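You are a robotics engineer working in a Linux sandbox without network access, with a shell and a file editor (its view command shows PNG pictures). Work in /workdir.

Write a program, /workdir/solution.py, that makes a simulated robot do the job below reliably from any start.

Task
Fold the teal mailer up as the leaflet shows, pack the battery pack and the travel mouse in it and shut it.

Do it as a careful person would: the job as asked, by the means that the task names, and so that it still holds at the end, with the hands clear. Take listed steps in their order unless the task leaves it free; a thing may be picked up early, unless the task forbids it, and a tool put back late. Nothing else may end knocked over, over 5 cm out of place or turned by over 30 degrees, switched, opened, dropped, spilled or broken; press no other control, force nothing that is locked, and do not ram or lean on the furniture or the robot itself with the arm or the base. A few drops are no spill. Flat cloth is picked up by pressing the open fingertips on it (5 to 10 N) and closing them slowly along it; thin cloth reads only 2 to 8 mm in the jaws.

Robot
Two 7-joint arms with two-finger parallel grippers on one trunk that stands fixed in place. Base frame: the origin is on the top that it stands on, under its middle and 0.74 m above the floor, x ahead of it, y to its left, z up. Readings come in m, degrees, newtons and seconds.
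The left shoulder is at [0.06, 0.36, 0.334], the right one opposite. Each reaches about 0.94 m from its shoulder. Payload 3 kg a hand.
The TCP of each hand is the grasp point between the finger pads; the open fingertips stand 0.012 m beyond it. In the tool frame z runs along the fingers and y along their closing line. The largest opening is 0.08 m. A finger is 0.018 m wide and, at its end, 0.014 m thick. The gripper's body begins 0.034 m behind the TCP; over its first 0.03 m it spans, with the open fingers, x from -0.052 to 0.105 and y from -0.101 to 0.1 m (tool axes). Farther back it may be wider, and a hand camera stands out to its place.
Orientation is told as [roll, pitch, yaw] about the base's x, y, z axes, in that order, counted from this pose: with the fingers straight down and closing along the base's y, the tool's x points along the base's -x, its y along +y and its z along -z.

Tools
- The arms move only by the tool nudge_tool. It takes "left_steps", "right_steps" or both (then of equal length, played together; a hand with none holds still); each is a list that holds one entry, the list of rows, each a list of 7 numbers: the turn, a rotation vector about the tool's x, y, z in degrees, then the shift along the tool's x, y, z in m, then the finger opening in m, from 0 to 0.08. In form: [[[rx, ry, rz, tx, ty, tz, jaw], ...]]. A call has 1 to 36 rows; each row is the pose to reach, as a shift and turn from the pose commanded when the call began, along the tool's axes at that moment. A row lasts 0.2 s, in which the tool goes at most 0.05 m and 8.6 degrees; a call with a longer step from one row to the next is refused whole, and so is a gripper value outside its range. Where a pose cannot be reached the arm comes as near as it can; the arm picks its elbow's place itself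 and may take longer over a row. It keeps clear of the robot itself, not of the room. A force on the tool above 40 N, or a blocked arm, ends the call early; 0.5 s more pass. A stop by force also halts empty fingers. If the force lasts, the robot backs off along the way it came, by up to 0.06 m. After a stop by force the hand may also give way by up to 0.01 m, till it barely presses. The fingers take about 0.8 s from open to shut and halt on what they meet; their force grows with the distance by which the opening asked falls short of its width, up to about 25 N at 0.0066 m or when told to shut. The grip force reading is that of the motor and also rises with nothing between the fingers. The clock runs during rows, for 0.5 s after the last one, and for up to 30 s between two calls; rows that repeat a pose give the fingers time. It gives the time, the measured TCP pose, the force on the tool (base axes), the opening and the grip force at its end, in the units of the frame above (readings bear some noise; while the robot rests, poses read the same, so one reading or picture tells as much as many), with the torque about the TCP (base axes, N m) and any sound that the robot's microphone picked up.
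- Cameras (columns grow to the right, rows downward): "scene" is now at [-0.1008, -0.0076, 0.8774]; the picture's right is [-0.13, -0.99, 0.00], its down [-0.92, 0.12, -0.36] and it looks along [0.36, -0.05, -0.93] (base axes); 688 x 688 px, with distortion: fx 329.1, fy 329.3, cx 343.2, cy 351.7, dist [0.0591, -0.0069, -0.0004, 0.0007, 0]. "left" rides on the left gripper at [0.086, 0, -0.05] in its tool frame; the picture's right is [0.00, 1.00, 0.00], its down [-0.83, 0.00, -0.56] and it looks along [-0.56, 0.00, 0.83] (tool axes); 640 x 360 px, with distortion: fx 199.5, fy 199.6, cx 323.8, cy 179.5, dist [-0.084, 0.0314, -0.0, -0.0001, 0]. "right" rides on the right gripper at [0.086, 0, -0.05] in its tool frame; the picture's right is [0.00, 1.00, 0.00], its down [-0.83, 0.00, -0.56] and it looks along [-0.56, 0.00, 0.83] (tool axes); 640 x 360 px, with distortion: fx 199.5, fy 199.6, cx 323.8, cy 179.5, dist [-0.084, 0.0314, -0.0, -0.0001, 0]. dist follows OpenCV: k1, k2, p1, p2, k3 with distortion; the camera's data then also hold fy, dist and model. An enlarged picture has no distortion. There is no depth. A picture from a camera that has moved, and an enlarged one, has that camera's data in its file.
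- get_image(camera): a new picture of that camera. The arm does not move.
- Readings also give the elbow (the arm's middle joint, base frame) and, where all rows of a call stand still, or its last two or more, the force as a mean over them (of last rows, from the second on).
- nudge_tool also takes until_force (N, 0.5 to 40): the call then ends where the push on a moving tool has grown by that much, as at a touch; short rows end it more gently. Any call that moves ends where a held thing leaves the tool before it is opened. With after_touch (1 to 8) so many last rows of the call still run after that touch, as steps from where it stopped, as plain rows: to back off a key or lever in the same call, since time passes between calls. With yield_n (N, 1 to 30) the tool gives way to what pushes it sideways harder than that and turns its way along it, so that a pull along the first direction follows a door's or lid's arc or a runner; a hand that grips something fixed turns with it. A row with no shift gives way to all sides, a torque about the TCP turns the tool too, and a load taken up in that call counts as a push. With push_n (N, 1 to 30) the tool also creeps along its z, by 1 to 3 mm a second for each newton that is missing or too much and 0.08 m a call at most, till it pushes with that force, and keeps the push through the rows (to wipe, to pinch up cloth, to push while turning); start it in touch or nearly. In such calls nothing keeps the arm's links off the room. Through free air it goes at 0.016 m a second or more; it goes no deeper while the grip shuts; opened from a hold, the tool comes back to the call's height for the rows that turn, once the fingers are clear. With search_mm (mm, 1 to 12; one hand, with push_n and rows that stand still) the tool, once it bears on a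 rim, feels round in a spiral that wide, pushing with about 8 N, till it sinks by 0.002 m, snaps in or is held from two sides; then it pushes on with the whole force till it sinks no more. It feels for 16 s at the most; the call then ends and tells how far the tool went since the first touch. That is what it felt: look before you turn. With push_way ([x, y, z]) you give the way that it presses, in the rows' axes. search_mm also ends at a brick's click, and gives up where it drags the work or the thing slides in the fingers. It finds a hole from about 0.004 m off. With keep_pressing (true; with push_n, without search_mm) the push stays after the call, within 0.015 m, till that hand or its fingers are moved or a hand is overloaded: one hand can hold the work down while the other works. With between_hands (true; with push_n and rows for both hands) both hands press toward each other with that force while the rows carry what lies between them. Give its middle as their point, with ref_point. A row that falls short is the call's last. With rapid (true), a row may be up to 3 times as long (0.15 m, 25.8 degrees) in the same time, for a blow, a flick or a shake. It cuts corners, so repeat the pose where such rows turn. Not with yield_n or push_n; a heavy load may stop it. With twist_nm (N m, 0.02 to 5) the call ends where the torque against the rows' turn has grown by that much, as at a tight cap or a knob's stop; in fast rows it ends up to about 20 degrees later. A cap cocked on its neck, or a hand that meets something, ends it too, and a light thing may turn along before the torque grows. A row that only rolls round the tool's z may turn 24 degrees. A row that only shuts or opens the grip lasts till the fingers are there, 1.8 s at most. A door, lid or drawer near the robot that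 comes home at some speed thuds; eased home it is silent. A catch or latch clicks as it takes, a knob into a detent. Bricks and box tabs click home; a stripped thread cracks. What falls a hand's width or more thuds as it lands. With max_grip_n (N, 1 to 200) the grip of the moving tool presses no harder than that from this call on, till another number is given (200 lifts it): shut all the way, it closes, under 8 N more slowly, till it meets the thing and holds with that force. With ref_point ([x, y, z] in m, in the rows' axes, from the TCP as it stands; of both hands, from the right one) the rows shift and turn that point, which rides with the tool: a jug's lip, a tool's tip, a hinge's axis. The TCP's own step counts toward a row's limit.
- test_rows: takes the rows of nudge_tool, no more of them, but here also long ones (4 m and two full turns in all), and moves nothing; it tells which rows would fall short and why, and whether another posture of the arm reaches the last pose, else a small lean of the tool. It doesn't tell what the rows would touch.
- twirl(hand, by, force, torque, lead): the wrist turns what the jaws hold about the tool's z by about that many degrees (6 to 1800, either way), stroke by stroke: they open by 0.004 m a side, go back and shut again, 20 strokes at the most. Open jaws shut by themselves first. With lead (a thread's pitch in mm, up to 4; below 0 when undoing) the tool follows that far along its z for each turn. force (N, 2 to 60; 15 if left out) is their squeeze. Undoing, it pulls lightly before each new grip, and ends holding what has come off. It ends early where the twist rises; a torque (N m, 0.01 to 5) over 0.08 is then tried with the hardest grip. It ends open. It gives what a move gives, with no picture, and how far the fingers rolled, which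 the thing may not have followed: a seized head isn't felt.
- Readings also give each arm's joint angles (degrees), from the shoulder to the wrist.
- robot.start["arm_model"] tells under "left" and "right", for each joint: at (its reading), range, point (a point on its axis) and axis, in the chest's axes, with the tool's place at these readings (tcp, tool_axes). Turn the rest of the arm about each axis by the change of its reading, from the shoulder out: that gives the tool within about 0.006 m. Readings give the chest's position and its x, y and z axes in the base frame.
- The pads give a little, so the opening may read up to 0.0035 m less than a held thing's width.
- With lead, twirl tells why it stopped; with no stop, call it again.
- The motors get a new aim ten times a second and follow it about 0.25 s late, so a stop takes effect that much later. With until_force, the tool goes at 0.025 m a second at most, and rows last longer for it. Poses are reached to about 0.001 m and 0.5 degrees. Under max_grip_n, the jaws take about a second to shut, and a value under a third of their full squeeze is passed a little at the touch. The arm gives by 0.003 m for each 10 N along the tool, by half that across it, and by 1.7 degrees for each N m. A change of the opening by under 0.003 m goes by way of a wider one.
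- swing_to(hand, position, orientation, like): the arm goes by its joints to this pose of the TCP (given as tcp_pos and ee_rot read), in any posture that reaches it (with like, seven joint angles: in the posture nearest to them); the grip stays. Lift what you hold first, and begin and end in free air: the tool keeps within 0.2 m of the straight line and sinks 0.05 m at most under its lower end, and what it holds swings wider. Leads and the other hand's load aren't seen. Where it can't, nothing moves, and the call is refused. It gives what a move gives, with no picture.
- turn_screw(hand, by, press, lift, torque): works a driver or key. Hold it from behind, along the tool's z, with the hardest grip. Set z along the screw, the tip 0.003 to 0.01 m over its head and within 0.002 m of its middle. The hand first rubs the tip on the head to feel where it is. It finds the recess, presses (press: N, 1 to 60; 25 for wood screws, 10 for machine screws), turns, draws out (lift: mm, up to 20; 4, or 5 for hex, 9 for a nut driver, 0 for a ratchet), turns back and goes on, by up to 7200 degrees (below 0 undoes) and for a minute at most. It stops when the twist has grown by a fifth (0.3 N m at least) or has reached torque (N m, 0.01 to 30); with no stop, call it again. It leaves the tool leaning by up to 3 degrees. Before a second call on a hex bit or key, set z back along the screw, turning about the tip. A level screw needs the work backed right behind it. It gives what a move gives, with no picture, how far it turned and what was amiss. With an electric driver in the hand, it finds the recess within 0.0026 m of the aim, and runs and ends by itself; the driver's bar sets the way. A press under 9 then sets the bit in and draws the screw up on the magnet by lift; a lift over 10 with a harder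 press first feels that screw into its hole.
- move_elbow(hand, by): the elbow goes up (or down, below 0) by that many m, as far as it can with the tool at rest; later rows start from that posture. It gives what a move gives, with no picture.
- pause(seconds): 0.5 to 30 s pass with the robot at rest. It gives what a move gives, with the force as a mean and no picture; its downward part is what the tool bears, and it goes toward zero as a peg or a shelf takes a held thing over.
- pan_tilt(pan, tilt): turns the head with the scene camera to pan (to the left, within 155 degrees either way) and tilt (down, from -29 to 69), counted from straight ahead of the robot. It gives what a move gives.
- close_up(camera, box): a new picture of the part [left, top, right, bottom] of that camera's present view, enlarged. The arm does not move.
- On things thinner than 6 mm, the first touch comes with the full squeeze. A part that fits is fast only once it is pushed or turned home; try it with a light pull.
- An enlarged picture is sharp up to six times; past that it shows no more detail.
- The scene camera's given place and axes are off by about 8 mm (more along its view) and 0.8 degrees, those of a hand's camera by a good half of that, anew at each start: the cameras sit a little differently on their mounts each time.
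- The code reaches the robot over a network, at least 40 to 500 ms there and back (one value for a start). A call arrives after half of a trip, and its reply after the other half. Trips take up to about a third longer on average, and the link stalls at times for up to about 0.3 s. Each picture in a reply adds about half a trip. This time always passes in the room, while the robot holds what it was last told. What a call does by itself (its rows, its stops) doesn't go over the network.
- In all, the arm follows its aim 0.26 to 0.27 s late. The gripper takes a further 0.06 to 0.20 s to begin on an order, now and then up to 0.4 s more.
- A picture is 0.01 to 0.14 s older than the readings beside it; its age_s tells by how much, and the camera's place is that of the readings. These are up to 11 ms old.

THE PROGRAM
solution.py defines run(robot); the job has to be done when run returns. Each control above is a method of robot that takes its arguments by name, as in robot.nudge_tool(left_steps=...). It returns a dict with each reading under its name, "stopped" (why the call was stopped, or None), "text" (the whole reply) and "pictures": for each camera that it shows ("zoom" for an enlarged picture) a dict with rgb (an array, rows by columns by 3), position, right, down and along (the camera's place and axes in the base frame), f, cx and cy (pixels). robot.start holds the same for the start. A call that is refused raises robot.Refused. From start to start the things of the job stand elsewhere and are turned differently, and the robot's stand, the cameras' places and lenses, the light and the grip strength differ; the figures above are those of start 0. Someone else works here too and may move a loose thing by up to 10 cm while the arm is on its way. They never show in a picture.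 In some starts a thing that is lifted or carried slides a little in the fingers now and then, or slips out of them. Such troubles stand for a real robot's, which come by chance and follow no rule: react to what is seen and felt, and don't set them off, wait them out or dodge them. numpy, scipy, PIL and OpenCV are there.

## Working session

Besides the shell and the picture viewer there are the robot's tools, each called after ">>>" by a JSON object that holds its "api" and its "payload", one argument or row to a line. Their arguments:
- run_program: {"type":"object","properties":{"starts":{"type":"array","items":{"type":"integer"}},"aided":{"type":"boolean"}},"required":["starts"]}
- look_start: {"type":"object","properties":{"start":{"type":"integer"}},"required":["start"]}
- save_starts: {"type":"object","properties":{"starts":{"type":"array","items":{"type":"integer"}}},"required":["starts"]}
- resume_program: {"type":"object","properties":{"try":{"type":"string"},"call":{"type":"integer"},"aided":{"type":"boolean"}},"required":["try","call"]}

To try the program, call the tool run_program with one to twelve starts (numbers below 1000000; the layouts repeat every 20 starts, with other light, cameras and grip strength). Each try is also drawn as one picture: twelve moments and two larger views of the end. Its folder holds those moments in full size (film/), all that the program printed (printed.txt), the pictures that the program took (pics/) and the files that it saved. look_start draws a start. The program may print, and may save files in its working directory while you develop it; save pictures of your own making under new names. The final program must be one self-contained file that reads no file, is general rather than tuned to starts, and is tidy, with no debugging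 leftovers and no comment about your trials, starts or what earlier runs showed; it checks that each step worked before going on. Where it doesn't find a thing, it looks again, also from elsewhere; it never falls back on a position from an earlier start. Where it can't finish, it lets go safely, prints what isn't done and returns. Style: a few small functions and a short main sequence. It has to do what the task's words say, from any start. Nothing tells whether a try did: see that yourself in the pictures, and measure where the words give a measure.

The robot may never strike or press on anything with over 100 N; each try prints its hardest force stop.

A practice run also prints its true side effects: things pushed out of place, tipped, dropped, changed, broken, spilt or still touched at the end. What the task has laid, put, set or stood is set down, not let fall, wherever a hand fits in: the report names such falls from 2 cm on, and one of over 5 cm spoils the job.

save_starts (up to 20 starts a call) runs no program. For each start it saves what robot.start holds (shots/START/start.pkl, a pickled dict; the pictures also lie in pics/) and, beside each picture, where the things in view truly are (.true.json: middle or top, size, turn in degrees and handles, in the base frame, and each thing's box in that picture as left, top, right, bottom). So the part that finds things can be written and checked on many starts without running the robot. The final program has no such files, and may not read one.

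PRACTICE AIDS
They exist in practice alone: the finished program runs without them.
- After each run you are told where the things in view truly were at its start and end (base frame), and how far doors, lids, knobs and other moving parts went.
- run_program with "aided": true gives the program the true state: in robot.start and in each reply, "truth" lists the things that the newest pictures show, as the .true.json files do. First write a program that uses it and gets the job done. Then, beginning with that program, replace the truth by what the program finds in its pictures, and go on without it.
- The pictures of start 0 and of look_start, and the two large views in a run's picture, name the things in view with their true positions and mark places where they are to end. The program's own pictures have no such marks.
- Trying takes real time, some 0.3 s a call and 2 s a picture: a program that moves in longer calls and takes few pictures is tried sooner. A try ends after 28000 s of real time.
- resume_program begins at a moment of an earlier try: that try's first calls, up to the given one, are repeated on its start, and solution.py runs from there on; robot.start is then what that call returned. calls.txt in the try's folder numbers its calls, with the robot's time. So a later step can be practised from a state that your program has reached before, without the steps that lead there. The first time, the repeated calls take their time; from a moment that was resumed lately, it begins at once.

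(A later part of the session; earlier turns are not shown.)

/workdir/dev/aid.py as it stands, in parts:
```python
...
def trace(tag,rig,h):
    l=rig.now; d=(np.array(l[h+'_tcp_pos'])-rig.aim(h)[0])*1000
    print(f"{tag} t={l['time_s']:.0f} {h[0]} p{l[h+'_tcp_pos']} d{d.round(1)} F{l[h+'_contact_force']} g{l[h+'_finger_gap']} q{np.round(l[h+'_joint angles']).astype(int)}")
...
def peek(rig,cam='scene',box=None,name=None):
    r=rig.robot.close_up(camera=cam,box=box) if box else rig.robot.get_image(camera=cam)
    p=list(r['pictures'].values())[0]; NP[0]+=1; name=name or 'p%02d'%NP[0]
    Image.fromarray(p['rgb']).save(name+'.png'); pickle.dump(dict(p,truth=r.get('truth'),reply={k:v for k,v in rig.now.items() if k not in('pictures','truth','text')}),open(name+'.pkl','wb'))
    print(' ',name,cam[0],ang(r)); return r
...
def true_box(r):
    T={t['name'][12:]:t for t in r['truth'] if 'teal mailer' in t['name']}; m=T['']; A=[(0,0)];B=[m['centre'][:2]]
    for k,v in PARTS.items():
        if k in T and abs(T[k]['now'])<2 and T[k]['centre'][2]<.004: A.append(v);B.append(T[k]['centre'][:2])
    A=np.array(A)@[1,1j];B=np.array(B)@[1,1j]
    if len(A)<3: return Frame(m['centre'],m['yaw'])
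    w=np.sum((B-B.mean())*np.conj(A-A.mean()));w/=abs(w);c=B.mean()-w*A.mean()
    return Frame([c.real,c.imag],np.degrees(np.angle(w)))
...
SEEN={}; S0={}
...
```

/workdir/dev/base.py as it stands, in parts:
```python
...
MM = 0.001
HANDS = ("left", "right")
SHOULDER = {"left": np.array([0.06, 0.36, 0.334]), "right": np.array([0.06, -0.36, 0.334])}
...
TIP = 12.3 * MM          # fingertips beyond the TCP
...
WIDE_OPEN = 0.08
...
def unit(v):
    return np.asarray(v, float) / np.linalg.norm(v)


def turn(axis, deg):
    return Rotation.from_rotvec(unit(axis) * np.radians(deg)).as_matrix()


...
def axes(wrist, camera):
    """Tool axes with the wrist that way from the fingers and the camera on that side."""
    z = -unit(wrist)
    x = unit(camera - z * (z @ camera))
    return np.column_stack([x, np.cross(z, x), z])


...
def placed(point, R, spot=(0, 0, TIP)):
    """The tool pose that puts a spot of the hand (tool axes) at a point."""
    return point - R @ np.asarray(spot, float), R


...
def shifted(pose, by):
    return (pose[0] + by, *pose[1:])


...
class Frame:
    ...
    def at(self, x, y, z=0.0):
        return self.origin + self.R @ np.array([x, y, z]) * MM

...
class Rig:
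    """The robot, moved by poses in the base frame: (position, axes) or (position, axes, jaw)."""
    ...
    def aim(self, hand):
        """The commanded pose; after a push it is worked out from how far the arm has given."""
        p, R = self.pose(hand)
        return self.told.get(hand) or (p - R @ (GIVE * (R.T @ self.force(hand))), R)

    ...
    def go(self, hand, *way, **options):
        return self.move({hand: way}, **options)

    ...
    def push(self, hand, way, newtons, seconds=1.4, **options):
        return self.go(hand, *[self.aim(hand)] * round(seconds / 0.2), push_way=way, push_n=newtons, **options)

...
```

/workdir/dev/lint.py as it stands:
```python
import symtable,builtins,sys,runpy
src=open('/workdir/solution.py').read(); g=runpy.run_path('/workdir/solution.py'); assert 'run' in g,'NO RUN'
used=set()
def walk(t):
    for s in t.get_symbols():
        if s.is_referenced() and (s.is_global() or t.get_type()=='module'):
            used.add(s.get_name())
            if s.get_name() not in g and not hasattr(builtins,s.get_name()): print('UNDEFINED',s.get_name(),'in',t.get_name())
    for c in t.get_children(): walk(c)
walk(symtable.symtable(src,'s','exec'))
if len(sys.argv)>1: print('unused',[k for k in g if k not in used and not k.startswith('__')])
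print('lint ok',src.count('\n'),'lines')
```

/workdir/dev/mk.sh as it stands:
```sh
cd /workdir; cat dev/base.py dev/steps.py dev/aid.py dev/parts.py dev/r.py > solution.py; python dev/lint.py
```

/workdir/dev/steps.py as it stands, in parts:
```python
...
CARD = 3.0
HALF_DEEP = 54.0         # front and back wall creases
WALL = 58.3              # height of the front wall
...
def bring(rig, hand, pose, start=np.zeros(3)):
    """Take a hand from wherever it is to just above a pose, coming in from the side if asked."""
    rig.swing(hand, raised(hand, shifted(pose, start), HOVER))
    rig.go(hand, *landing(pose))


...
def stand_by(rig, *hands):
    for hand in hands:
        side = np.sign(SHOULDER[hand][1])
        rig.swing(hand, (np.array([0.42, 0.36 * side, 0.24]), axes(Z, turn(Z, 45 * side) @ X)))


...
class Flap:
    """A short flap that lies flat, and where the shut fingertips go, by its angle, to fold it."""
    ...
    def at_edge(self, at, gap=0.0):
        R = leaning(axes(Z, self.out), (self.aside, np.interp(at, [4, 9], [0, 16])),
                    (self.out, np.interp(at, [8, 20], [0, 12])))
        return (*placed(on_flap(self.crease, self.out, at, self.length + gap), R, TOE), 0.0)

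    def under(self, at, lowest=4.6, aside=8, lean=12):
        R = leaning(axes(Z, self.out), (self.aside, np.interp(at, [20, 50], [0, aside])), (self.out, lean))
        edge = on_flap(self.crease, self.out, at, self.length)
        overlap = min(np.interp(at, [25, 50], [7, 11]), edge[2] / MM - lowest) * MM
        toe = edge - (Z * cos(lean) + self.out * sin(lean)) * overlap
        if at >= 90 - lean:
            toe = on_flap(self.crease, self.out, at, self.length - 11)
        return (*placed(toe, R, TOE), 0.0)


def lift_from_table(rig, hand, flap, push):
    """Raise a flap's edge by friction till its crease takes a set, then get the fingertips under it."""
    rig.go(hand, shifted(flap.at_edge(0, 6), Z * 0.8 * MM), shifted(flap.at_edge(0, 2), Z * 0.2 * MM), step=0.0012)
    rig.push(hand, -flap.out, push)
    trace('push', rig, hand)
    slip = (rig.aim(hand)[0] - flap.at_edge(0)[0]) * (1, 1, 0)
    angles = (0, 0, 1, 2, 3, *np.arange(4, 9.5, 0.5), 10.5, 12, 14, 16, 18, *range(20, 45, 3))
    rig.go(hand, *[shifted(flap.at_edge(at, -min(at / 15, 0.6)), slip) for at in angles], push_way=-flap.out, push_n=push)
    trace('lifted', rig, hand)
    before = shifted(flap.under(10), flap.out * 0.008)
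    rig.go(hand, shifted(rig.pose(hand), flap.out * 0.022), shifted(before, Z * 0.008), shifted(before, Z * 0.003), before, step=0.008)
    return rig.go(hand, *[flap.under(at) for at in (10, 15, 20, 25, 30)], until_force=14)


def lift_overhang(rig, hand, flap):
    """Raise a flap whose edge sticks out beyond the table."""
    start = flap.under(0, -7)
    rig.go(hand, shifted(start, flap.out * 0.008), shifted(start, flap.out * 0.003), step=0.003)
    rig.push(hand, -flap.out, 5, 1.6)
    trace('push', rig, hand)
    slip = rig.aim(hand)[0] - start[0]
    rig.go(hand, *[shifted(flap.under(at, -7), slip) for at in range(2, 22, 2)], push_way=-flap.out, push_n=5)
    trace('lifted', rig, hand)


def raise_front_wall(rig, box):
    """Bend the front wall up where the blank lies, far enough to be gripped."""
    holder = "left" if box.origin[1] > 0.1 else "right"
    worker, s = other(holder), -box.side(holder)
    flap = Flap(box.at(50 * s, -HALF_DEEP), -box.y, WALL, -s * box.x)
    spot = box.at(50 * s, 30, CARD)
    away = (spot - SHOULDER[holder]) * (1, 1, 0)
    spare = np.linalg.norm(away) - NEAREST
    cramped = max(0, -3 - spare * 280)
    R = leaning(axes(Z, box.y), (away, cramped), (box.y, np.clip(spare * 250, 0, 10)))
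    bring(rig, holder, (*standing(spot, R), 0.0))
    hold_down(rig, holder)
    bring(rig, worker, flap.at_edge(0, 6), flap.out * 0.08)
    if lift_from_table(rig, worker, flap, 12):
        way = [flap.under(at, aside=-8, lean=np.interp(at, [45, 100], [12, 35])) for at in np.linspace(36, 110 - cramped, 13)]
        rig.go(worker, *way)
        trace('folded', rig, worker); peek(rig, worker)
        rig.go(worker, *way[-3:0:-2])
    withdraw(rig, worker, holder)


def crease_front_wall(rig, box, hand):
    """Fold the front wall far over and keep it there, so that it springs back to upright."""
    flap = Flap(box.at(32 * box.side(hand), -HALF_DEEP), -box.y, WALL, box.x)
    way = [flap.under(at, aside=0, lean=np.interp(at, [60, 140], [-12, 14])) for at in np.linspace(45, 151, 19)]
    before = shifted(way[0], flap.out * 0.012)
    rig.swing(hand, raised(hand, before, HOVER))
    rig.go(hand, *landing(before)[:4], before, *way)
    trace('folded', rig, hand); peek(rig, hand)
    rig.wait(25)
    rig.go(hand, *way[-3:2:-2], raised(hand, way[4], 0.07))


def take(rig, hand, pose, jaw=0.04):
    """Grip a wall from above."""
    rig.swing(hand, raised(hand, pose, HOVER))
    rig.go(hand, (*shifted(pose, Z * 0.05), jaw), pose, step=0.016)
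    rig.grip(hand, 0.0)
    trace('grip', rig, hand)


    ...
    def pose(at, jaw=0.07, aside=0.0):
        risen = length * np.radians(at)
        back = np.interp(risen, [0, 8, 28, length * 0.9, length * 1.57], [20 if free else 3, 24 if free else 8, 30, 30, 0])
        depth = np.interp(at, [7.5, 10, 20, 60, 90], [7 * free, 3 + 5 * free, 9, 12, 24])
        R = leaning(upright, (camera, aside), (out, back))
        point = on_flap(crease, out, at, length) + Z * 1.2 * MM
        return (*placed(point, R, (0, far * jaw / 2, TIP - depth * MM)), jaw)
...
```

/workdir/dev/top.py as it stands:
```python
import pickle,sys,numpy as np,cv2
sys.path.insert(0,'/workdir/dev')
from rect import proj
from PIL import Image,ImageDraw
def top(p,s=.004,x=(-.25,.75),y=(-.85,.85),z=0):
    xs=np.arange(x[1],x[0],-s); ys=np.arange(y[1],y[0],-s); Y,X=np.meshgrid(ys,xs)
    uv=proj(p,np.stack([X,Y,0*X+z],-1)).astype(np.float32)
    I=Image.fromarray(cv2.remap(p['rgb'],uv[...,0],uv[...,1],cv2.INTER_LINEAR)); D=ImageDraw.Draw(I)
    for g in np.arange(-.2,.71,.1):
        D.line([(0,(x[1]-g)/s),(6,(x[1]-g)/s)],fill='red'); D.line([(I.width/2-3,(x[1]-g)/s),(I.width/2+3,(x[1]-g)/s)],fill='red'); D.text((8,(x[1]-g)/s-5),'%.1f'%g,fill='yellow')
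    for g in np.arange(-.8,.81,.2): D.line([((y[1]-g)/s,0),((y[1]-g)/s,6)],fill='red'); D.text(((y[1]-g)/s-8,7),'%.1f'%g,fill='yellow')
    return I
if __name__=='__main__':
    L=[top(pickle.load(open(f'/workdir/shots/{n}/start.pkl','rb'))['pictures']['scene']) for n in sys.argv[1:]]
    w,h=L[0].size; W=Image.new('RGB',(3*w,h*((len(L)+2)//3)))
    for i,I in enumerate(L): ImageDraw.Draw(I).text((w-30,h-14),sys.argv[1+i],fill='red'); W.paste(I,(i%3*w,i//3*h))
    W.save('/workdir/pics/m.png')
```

View /workdir/runs/064_start9/film.png

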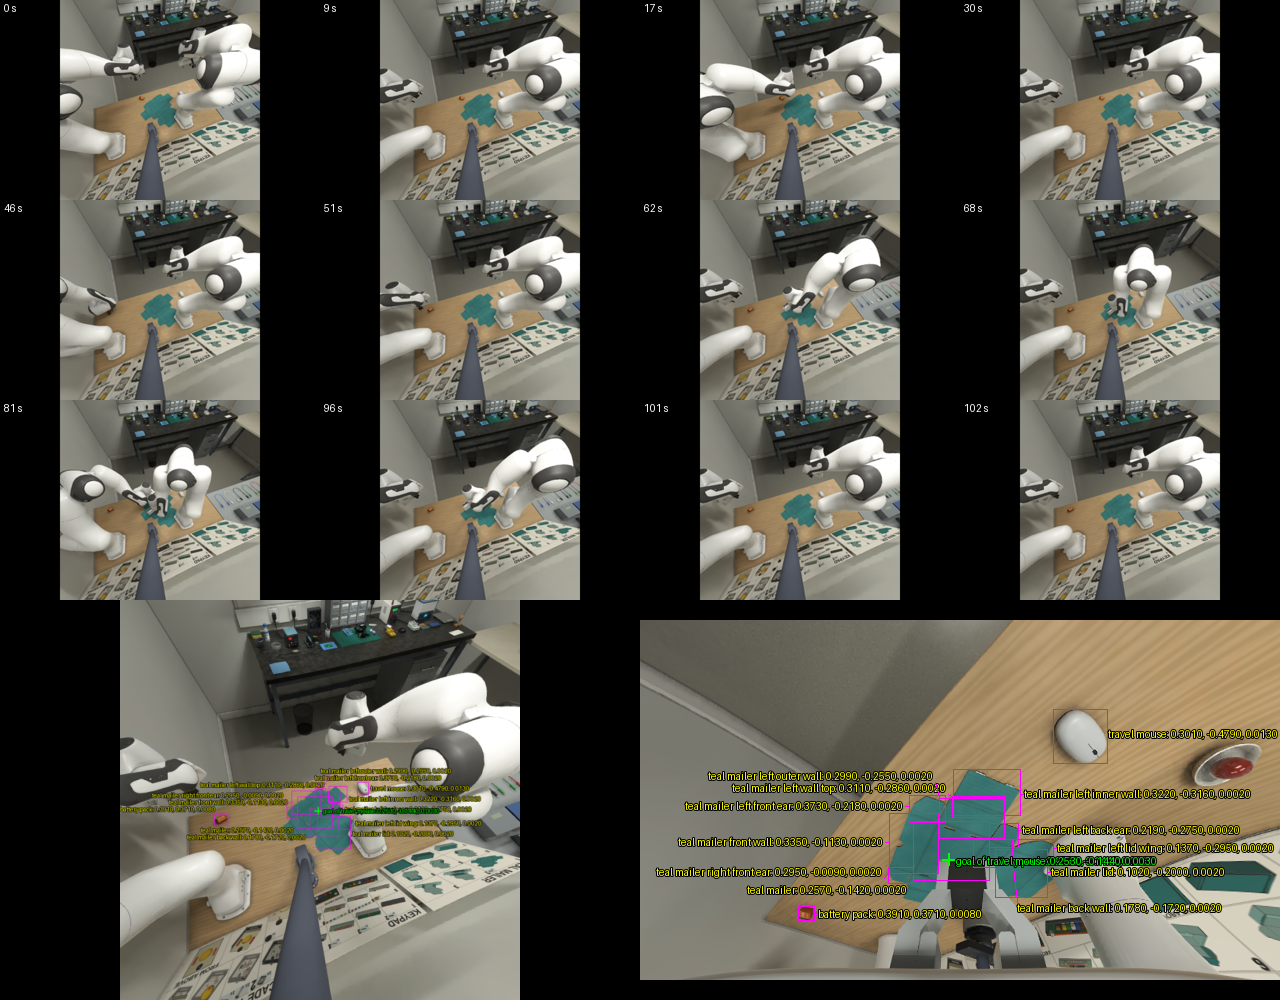

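```bash
cd /workdir && for r in runs/04[5-9]* runs/05* runs/06[124]*; do grep -m1 -A2 "^push" $r/printed.txt | grep -v "^  p" | head -3 | sed "s|^|$(basename $r) |; s/d\[[^]]*\]//; s/  */ /g" | cut -c1-130; done | grep -v "TXT\|STOP" | awk '$3 ~ /^t=/ {split($3,a,"="); if (a[2]<100) print}'; sed -n 22,34p runs/064_start0/calls.txt | cut -c1-160
```

```text
045_start0 push t=28 l p[0.4108, 0.0308, 0.0131] F[10.2, 2.7, -0.4] g0.0 q[ 41 28 1 138 -4 13 -113]
045_start0 lifted t=33 l p[0.4038, 0.0319, 0.0437] F[7.0, 2.1, -0.1] g0.0 q[ -5 31 40 145 -3 5 -125]
045_start0 folded t=37 l p[0.3248, 0.0016, 0.0402] F[11.1, 7.3, 18.2] g0.0 q[ -8 35 49 144 2 20 -124]
050_start0 push t=28 l p[0.4107, 0.0312, 0.0135] F[7.5, 3.4, -0.1] g0.0 q[ 41 28 1 138 -3 14 -114]
050_start0 lifted t=32 l p[0.4033, 0.0318, 0.0441] F[7.0, 2.5, 0.9] g0.0 q[ -5 31 40 145 -3 5 -126]
052_start0 push t=30 l p[0.4108, 0.0308, 0.0128] F[10.1, 3.0, -0.3] g0.0 q[ 41 28 1 138 -4 13 -113]
052_start0 lifted t=34 l p[0.4029, 0.0312, 0.0454] F[7.1, 2.4, 0.2] g0.0 q[ -6 31 41 145 -3 5 -125]
052_start0 dip t=37 l p[0.4171, 0.033, 0.0145] F[-5.3, 2.0, 15.5] g0.0 q[ 2 37 33 130 -7 32 -122]
053_start0 push t=28 l p[0.411, 0.0303, 0.0133] F[9.2, 2.8, -0.5] g0.0 q[ 35 28 6 138 -11 14 -108]
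053_start0 lifted t=33 l p[0.3998, 0.0299, 0.0505] F[5.6, 1.7, 1.0] g0.0 q[ -9 31 42 145 -11 6 -118]
053_start0 dip t=36 l p[0.4151, 0.0319, 0.0143] F[-0.4, -0.6, -0.5] g0.0 q[ 5 34 31 133 -17 25 -112]
053_start7 push t=28 l p[0.3865, 0.0608, 0.0142] F[9.9, 2.3, 0.1] g0.0003 q[ 33 25 6 145 -17 10 -112]
053_start7 lifted t=33 l p[0.3741, 0.0615, 0.0514] F[5.7, 1.7, -0.1] g0.0003 q[ -19 31 48 151 -18 8 -123]
053_start7 dip t=35 l p[0.3919, 0.062, 0.0142] F[0.0, -0.5, 0.3] g0.0003 q[ -1 33 34 139 -24 25 -115]
055_start0 push t=28 l p[0.4109, 0.0302, 0.0135] F[12.0, 3.0, -0.7] g0.0002 q[ 36 28 6 138 -12 14 -108]
055_start0 lifted t=35 l p[0.4017, 0.0234, 0.0493] F[6.9, 1.3, 0.0] g0.0002 q[ 32 28 12 126 -3 47 -116]
055_start0 dip t=40 l p[0.4147, 0.0323, 0.0145] F[-0.2, -0.6, 0.4] g0.0002 q[ 22 30 17 134 5 24 -128]
055_start7 push t=28 l p[0.3852, 0.061, 0.0135] F[10.7, 2.5, 0.2] g0.0 q[ 29 26 9 145 -23 10 -107]
055_start7 lifted t=35 l p[0.3749, 0.0553, 0.0492] F[7.2, 1.9, 1.1] g0.0 q[ 25 24 18 134 -10 44 -118]
055_start7 dip t=39 l p[0.3901, 0.0617, 0.0148] F[0.4, 0.9, 0.0] g0.0 q[ 16 28 22 140 -3 22 -130]
056_start0 push t=30 l p[0.4105, 0.031, 0.0133] F[10.6, 4.7, -0.5] g0.0002 q[ 36 28 6 138 -12 14 -107]
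056_start0 lifted t=37 l p[0.4009, 0.0236, 0.0492] F[7.2, 3.7, 1.5] g0.0002 q[ 32 28 12 126 -4 47 -116]
056_start0 dip t=42 l p[0.4161, 0.0323, 0.0149] F[-0.5, 0.6, 0.5] g0.0002 q[ 22 30 17 133 4 24 -127]
056_start20 push t=31 l p[0.4103, 0.0308, 0.0139] F[12.0, 4.7, 0.8] g0.0 q[ 36 28 5 138 -12 14 -108]
056_start20 lifted t=38 l p[0.4011, 0.0241, 0.0494] F[6.7, 1.1, 0.9] g0.0 q[ 32 28 12 126 -3 47 -116]
056_start20 dip t=42 l p[0.415, 0.0321, 0.015] F[0.4, -0.2, 0.0] g0.0 q[ 23 30 17 134 4 24 -127]
057_start0 push t=29 l p[0.4106, 0.0307, 0.0129] F[12.9, 4.9, -0.2] g0.0002 q[ 35 28 6 138 -12 14 -108]
057_start0 lifted t=36 l p[0.4012, 0.0239, 0.0493] F[6.6, 2.9, 0.8] g0.0002 q[ 32 28 12 126 -3 47 -116]
057_start0 folded t=45 l p[0.3137, 0.029, 0.0383] F[6.8, 4.9, 11.3] g0.0002 q[ 3 26 42 148 29 18 -144]
057_start20 push t=29 l p[0.4105, 0.0307, 0.0139] F[9.1, 4.0, 0.1] g0.0 q[ 36 28 6 138 -11 13 -109]
057_start20 lifted t=36 l p[0.4019, 0.0235, 0.0492] F[6.4, 4.4, 1.9] g0.0 q[ 33 28 11 126 -3 47 -116]
057_start20 folded t=45 l p[0.3143, 0.0306, 0.0378] F[3.8, -0.8, 15.0] g0.0 q[ 3 26 41 148 29 19 -145]
059_start0 push t=30 l p[0.4108, 0.0305, 0.0125] F[10.9, 5.5, 0.4] g0.0 q[ 36 28 6 138 -12 14 -108]
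059_start0 lifted t=37 l p[0.4011, 0.0232, 0.0498] F[7.0, 3.5, 0.8] g0.0 q[ 32 28 11 126 -3 47 -116]
059_start0 folded t=46 l p[0.3144, 0.029, 0.0381] F[6.9, 1.8, 10.0] g0.0 q[ 4 26 41 148 28 19 -144]
059_start12 push t=26 l p[0.3684, 0.0586, 0.0139] F[10.1, 5.5, 0.1] g0.0 q[ 33 25 7 147 -22 9 -89]
059_start12 lifted t=32 l p[0.3608, 0.05, 0.049] F[6.6, 3.8, 1.0] g0.0 q[ 21 24 22 136 -4 41 -107]
059_start12 folded t=41 l p[0.2726, 0.0399, 0.0381] F[7.7, 0.1, 15.3] g0.0 q[ -12 31 55 158 15 4 -124]
061_start16 push t=74 r p[0.3258, -0.1625, 0.0128] F[11.3, -4.0, -0.4] g0.0001 q[ 142 -38 -126 155 -90 30 -69]
061_start16 lifted t=81 r p[0.3152, -0.1565, 0.0493] F[7.7, -3.6, 1.5] g0.0001 q[ 139 -41 -112 150 -56 54 -91]
062_start0 push t=77 r p[0.4083, -0.0305, 0.0135] F[0.6, -0.3, 0.7] g0.0 q[ -11 43 46 133 -66 32 -111]
062_start0 lifted t=80 r p[0.383, -0.039, 0.017] F[-0.7, 0.8, 0.7] g0.0 q[ -26 57 62 135 -83 50 -102]
062_start13 push t=79 r p[0.443, -0.0501, 0.0132] F[0.0, 0.3, -0.9] g0.0 q[ 43 29 -3 136 7 14 -183]
062_start13 lifted t=82 r p[0.431, -0.0584, 0.0174] F[1.3, -0.8, 0.1] g0.0 q[ 76 33 -29 136 45 21 -209]
062_start16 push t=77 r p[0.3249, -0.1621, 0.0131] F[10.7, -3.1, 0.1] g0.0 q[ 141 -39 -126 155 -91 31 -69]
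062_start16 lifted t=84 r p[0.3133, -0.1559, 0.0498] F[7.3, -2.7, 0.7] g0.0 q[ 138 -41 -111 151 -57 54 -90]
062_start9 push t=78 r p[0.3786, -0.1268, 0.0151] F[10.4, 1.8, -0.3] g0.0002 q[ 56 23 -11 152 40 6 -195]
062_start9 lifted t=81 r p[0.376, -0.125, 0.0193] F[12.6, 3.7, -0.4] g0.0002 q[ 96 33 -44 149 43 18 -187]
064_start0 push t=58 l p[0.4093, 0.0528, 0.0124] F[0.3, -0.2, -0.4] g0.0002 q[ 38 27 3 141 -6 12 -114]
064_start0 lifted t=59 l p[0.4088, 0.0527, 0.0123] F[-1.0, 0.0, 1.4] g0.0002 q[ 38 27 3 141 -6 12 -114]
064_start13 push t=78 l p[0.3992, 0.0149, 0.0127] F[9.2, 6.8, -1.3] g0.0002 q[ 42 28 3 138 -6 14 -93]
064_start13 lifted t=85 l p[0.3916, 0.005, 0.0501] F[6.5, 4.9, 1.9] g0.0002 q[ 33 28 12 126 5 45 -106]
064_start13 folded t=93 l p[0.3451, -0.024, 0.053] F[0.0, 4.8, 1.2] g0.0002 q[ -3 34 47 140 35 20 -136]
064_start15 push t=78 r p[0.4043, 0.1299, 0.0134] F[12.4, -1.8, 0.5] g0.0 q[ 8 56 48 109 -62 45 -73]
064_start15 lifted t=81 r p[0.4043, 0.1296, 0.0165] F[11.5, -2.0, 0.1] g0.0 q[ 2 63 56 108 -68 54 -71]
064_start16 push t=84 l p[0.3413, -0.0838, 0.0139] F[11.2, -2.0, -0.9] g0.0 q[ 16 41 36 126 -52 30 -98]
064_start16 lifted t=87 l p[0.3403, -0.0849, 0.0173] F[0.2, -0.1, 0.0] g0.0 q[ 8 48 48 122 -62 44 -93]
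064_start9 push t=79 l p[0.353, -0.0523, 0.0134] F[11.2, 5.7, 0.0] g0.0002 q[ 32 32 18 132 -31 20 -82]
064_start9 lifted t=81 l p[0.3532, -0.0532, 0.0185] F[-0.4, -0.2, -0.2] g0.0002 q[ 25 34 26 129 -35 29 -79]
22 47.5 s nudge_tool
23 49.7 s nudge_tool
24 52.2 s swing_to
25 55.0 s nudge_tool
26 56.8 s nudge_tool
27 58.0 s nudge_tool
28 59.2 s nudge_tool
29 61.6 s nudge_tool
30 63.6 s nudge_tool
31 67.1 s nudge_tool
32 67.4 s get_image
33 69.7 s nudge_tool
34 71.7 s nudge_tool
```

```bash
cd /workdir && ls runs/064_start0/film runs/064_start9/film; python - <<'E'
from PIL import Image
import glob
fs=[sorted(glob.glob('runs/064_start0/film/*'))[i] for i in (7,8)]+[sorted(glob.glob('runs/064_start9/film/*'))[8],sorted(glob.glob('runs/064_start16/film/*'))[8]]
print(fs,[Image.open(f).size for f in fs])
W=Image.new('RGB',(1400,1400))
for i,f in enumerate(fs):
    I=Image.open(f); w,h=I.size; W.paste(I.crop((w*.15,h*.15,w*.8,h*.8)).resize((700,700),Image.LANCZOS),(i%2*700,i//2*700))
W.resize((1100,1100)).save('pics/m.png')
E
```

```text
runs/064_start0/film:
00_0s.png
01_9s.png
02_15s.png
03_20s.png
04_27s.png
05_43s.png
06_50s.png
07_62s.png
08_67s.png
09_74s.png
10_82s.png
11_82s.png

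runs/064_start9/film:
00_0s.png
01_9s.png
02_17s.png
03_30s.png
04_46s.png
05_51s.png
06_62s.png
07_68s.png
08_81s.png
09_96s.png
10_101s.png
11_102s.png
['runs/064_start0/film/07_62s.png', 'runs/064_start0/film/08_67s.png', 'runs/064_start9/film/08_81s.png', 'runs/064_start16/film/08_87s.png'] [(640, 400), (640, 400), (640, 400), (640, 400)]
```

View /workdir/pics/m.png

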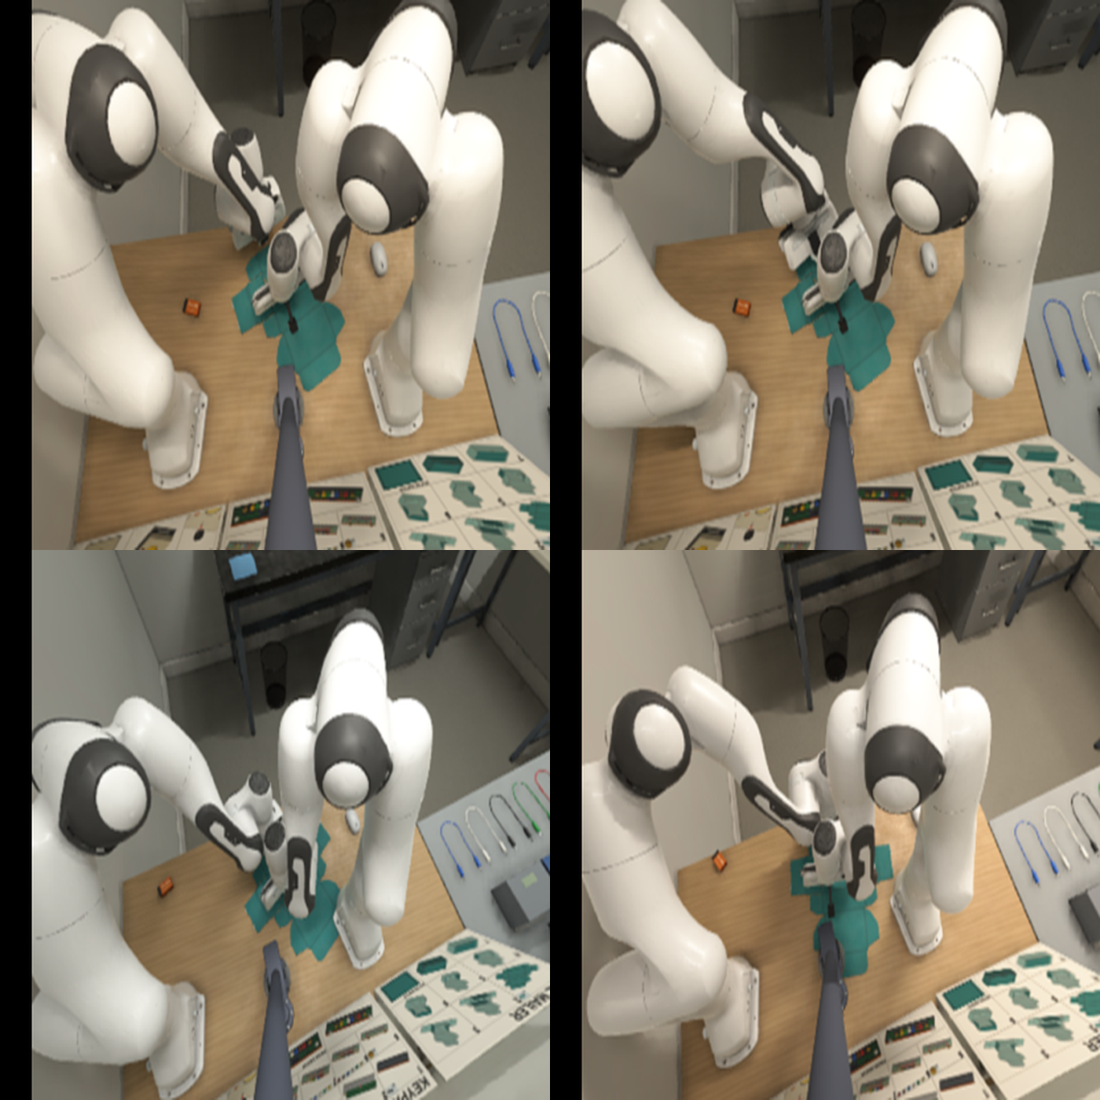

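```bash
cd /workdir
cat > dev/r.py <<'E'
def run(robot):
    rig=Rig(robot); S0.update(robot.start); SEEN.update({t['name']:t for t in robot.start['truth']})
    def where():
        r=rig.robot.get_image(camera='left'); m=[t for t in r['truth'] if t['name']=='teal mailer']; print('   ',m and (m[0]['centre'],m[0]['yaw']))
    stand_by(rig,*HANDS); box=true_box(robot.start)
    R=axes(Z,turn(Z,130)@X)
    bring(rig,'left',(*placed(box.at(10,40,CARD),R),WIDE_OPEN)); where()
    for N,v in((6,.006),(3,.006),(6,.012),(3,.012),(10,.006)):
        rig.push('left',-Z,N,1.6); trace(f'push{N} {v}',rig,'left')
        rig.go('left',shifted(rig.aim('left'),unit([.5,1,0])*.03),step=v*.2,push_way=-Z,push_n=N); trace('drag',rig,'left'); where()
E
sh dev/mk.sh
```

```text
lint ok 959 lines
```

>>> {"api": "run_program", "payload": {
  "starts": [16],
  "aided": true
}}

```text
start 16: the program ran to its end; ended at 51 s after 20 calls; force stops 0; side effects: mailer is still touched; mailer back is still touched; mailer right side is still touched; picture: runs/065_start16/film.png
truly, at the start (base frame, m): teal mailer middle [0.213, -0.109, 0.002], turned 78.0 degrees; battery pack middle [0.313, 0.149, 0.008], turned -175.0 degrees; teal mailer inside top [0.209, -0.108, 0.003], turned 78.0 degrees; travel mouse middle [0.255, -0.48, 0.013], turned 96.0 degrees; blue test lead middle [0.04, -0.887, 0.003]; blue test plug middle [-0.058, -0.845, 0.006], turned 90.0 degrees; blue test plug middle [-0.058, -0.929, 0.006], turned 90.0 degrees; red trackball ball middle [0.094, -0.55, 0.024], turned -147.0 degrees; small white dish middle [0.094, -0.55, 0.01], turned -147.0 degrees; white test plug middle [-0.058, -0.977, 0.006], turned 90.0 degrees; white test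 lead middle [0.04, -1.019, 0.003]; white test plug middle [-0.058, -1.061, 0.006], turned 90.0 degrees; teal mailer right front ear middle [0.317, -0.017, 0.002], turned to -0.0 degrees (shut 90.0, open 0.0); teal mailer front wall middle [0.295, -0.126, 0.002], turned to 0.0 degrees (shut 90.0, open 0.0)
truly, at the end (base frame, m): teal mailer middle [0.243, -0.053, 0.002], turned 79.0 degrees; battery pack middle [0.319, 0.169, 0.008], turned 169.0 degrees; teal mailer inside top [0.239, -0.052, 0.003], turned 79.0 degrees; travel mouse middle [0.255, -0.48, 0.013], turned 96.0 degrees; teal mailer right outer wall middle [0.266, 0.065, 0.002], turned to -0.0 degrees (shut 90.0, open 0.0); teal mailer right wall top middle [0.273, 0.098, 0.002], turned to 0.3 degrees (shut 90.0, open 0.0); teal mailer right back ear middle [0.184, 0.072, 0.002], turned to 0.0 degrees (shut 90.0, open 0.0); teal mailer right inner wall middle [0.279, 0.129, 0.002], turned to 0.1 degrees (shut 90.0, open 0.0); teal mailer right front ear middle [0.345, 0.04, 0.002], turned to 0.0 degrees (shut 90.0, open 0.0); teal mailer back wall middle [0.161, -0.036, 0.002], turned to 0.0 degrees (shut 90.0, open 0.0); teal mailer front wall middle [0.324, -0.069, 0.002], turned to 0.0 degrees (shut 90.0, open 0.0); teal mailer right lid wing middle [0.1, 0.079, 0.002], turned to 0.0 degrees (shut 90.0, open 0.0); teal mailer lid middle [0.08, -0.02, 0.002], turned to 0.0 degrees (shut 90.0, open 0.0); teal mailer left back ear middle [0.14, -0.145, 0.002], turned to 0.0 degrees (shut 90.0, open 0.0); teal mailer left outer wall middle [0.219, -0.171, 0.002], turned to 0.0 degrees (shut 90.0, open 0.0); teal mailer left front ear middle [0.301, -0.178, 0.002], turned to 0.0 degrees (shut 90.0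, open 0.0)
truly, parts that move: teal mailer right front ear turns from 90 (shut) to 0 (open) degrees: -0 at the start, -0 to -0 on the way, 0 at the end; teal mailer front wall turns from 90 (shut) to 0 (open) degrees: 0 at the start, 0 to 0 on the way, 0 at the end; teal mailer right inner wall turns from 90 (shut) to 0 (open) degrees: 0 at the start, 0 to 0.1 on the way, 0.1 at the end; teal mailer right wall top turns from 90 (shut) to 0 (open) degrees: 0 at the start, 0 to 0.3 on the way, 0.3 at the end; teal mailer left front ear turns from 90 (shut) to 0 (open) degrees: -0 at the start, -0 to -0 on the way, 0 at the end; teal mailer left inner wall turns from 90 (shut) to 0 (open) degrees: 0 at the start, 0 to 0 on the way, 0 at the end; teal mailer left wall top turns from 90 (shut) to 0 (open) degrees: 0 at the start, 0 to 0 on the way, -0 at the end; teal mailer left outer wall turns from 90 (shut) to 0 (open) degrees: -0 at the start, -0 to -0 on the way, 0 at the end
    ([0.213, -0.109, 0.002], 78.0)
push6 0.006 t=18 l p[0.1761, -0.0908, 0.0152] d[-0.1  0.3  1.8] F[-0.5, 2.0, 6.0] g0.08 q[ 74  27   1 141  -2  12  27]
drag t=24 l p[0.189, -0.0641, 0.0152] d[-0.2  0.1  2. ] F[-1.5, 0.4, 6.6] g0.0796 q[ 72  25   1 145  -2  10  25]
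    ([0.218, -0.1, 0.002], 78.0)
push3 0.006 t=26 l p[0.1889, -0.0636, 0.0152] d[-0.   0.1  0.9] F[-0.3, 0.4, 3.1] g0.0799 q[ 72  25   1 145  -2  10  25]
drag t=32 l p[0.2021, -0.037, 0.0154] d[ 0.  -0.   0.9] F[0.2, -0.3, 2.9] g0.0798 q[ 69  23   1 149  -3   8  22]
    ([0.221, -0.094, 0.002], 78.0)
push6 0.012 t=34 l p[0.2021, -0.037, 0.0154] d[-0.2 -0.1  1.8] F[-1.0, -0.6, 6.1] g0.0798 q[ 69  23   1 149  -3   8  22]
drag t=38 l p[0.2159, -0.0107, 0.0153] d[-0.2 -0.5  1.7] F[-1.6, -3.1, 5.7] g0.0796 q[ 65  22   1 152  -4   6  20]
    ([0.228, -0.082, 0.002], 79.0)
push3 0.012 t=40 l p[0.2155, -0.0099, 0.0151] d[0.  0.  0.9] F[0.2, 0.0, 3.0] g0.08 q[ 65  22   1 153  -4   6  20]
drag t=43 l p[0.2291, 0.016, 0.0152] d[-0.1 -0.2  0.7] F[-0.4, -1.2, 2.3] g0.0796 q[ 62  21   1 156  -4   4  17]
    ([0.234, -0.072, 0.002], 79.0)
push10 0.006 t=46 l p[0.2291, 0.016, 0.0151] d[-0.3  0.2  3.1] F[-1.8, 1.1, 10.4] g0.0796 q[ 62  21   1 156  -4   4  17]
drag t=51 l p[0.2421, 0.0419, 0.0152] d[-0.3 -0.4  2.5] F[-1.8, -2.8, 8.5] g0.0795 q[ 58  20   0 158  -6   2  14]
    ([0.243, -0.053, 0.002], 79.0)
```

```bash
cd /workdir; python dev/top.py 6 14 15 16 9 3
```

```text
(no output)
```

View /workdir/pics/m.png

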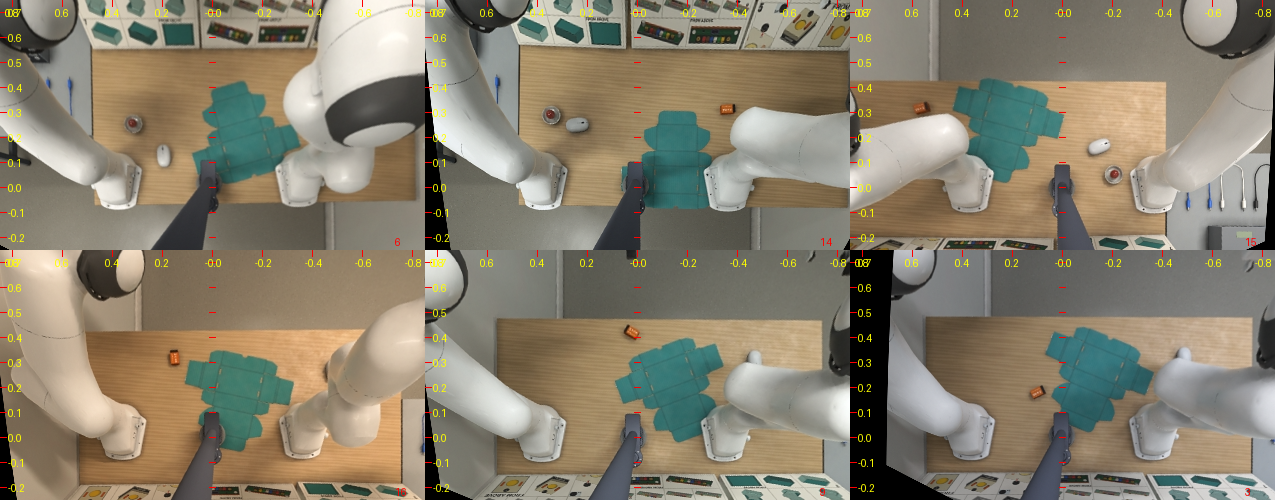

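```bash
cd /workdir && python - <<'E'
s=open('dev/steps.py').read()
a=s.index('def lift_from_table'); b=s.index('def lift_overhang')
s=s[:a]+'''def lift_from_table(rig, hand, flap, push):
    """Raise a flap's edge by friction till its crease takes a set, then get the fingertips under it."""
    height = 1.6 * MM
    rig.go(hand, shifted(flap.at_edge(0, 12), Z * height), shifted(flap.at_edge(0, 8), Z * height), step=0.0015)
    height += 1.1 * MM + TIP - rig.pose(hand)[0][2]
    trace('near', rig, hand)
    rig.go(hand, shifted(flap.at_edge(0, 3), Z * height), step=0.001)
    rig.push(hand, -flap.out, push)
    trace('push', rig, hand)
    slip = rig.aim(hand)[0] - flap.at_edge(0)[0]
    angles = (0, 1, 2, 3, *np.arange(4, 9.5, 0.5), 10.5, 12, 14, 16, 18, *range(20, 45, 3))
    rig.go(hand, *[shifted(flap.at_edge(at, -min(at / 15, 0.6)), slip) for at in angles], push_way=-flap.out, push_n=push)
    trace('lifted', rig, hand)
    before = shifted(flap.under(15), flap.out * 0.008)
    rig.go(hand, shifted(rig.pose(hand), flap.out * 0.022), shifted(before, Z * 0.008), before, step=0.008)
    return rig.go(hand, *[flap.under(at) for at in (15, 20, 25, 30)], until_force=14)


'''+s[b:]
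s=s.replace('''    flap = Flap(box.at(50 * s, -HALF_DEEP), -box.y, WALL, -s * box.x)
''','''    crease = box.at(50 * s, -HALF_DEEP)
    far = np.linalg.norm((crease - box.y * WALL * MM - SHOULDER[worker])[:2]) > 0.5
    flap = Flap(crease, -box.y, WALL, s * box.x if far else -s * box.x)
''')
s=s.replace("bring(rig, worker, flap.at_edge(0, 6), flap.out * 0.08)","bring(rig, worker, flap.at_edge(0, 12), flap.out * 0.08)")
s=s.replace("way = [flap.under(at, aside=-8, lean=","way = [flap.under(at, aside=0, lean=")
s=s.replace("    def under(self, at, lowest=4.6, aside=8, lean=12):","    def under(self, at, lowest=4.6, aside=8, lean=12):")
s=s.replace("for at in (15, 20, 25, 30)], until_force=14)","for at in (15, 20, 25, 30)], until_force=14)").replace("flap.under(15), flap.out","flap.under(15, aside=0), flap.out").replace("[flap.under(at) for at in (15,","[flap.under(at, aside=0) for at in (15,")
open('dev/steps.py','w').write(s)
E
cat > dev/r.py <<'E'
def run(robot):
    rig=Rig(robot); S0.update(robot.start); SEEN.update({t['name']:t for t in robot.start['truth']})
    stand_by(rig,*HANDS); box=true_box(robot.start)
    raise_front_wall(rig,box); stand_by(rig,*HANDS); peek(rig)
E
sh dev/mk.sh
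```

```text
lint ok 959 lines
```

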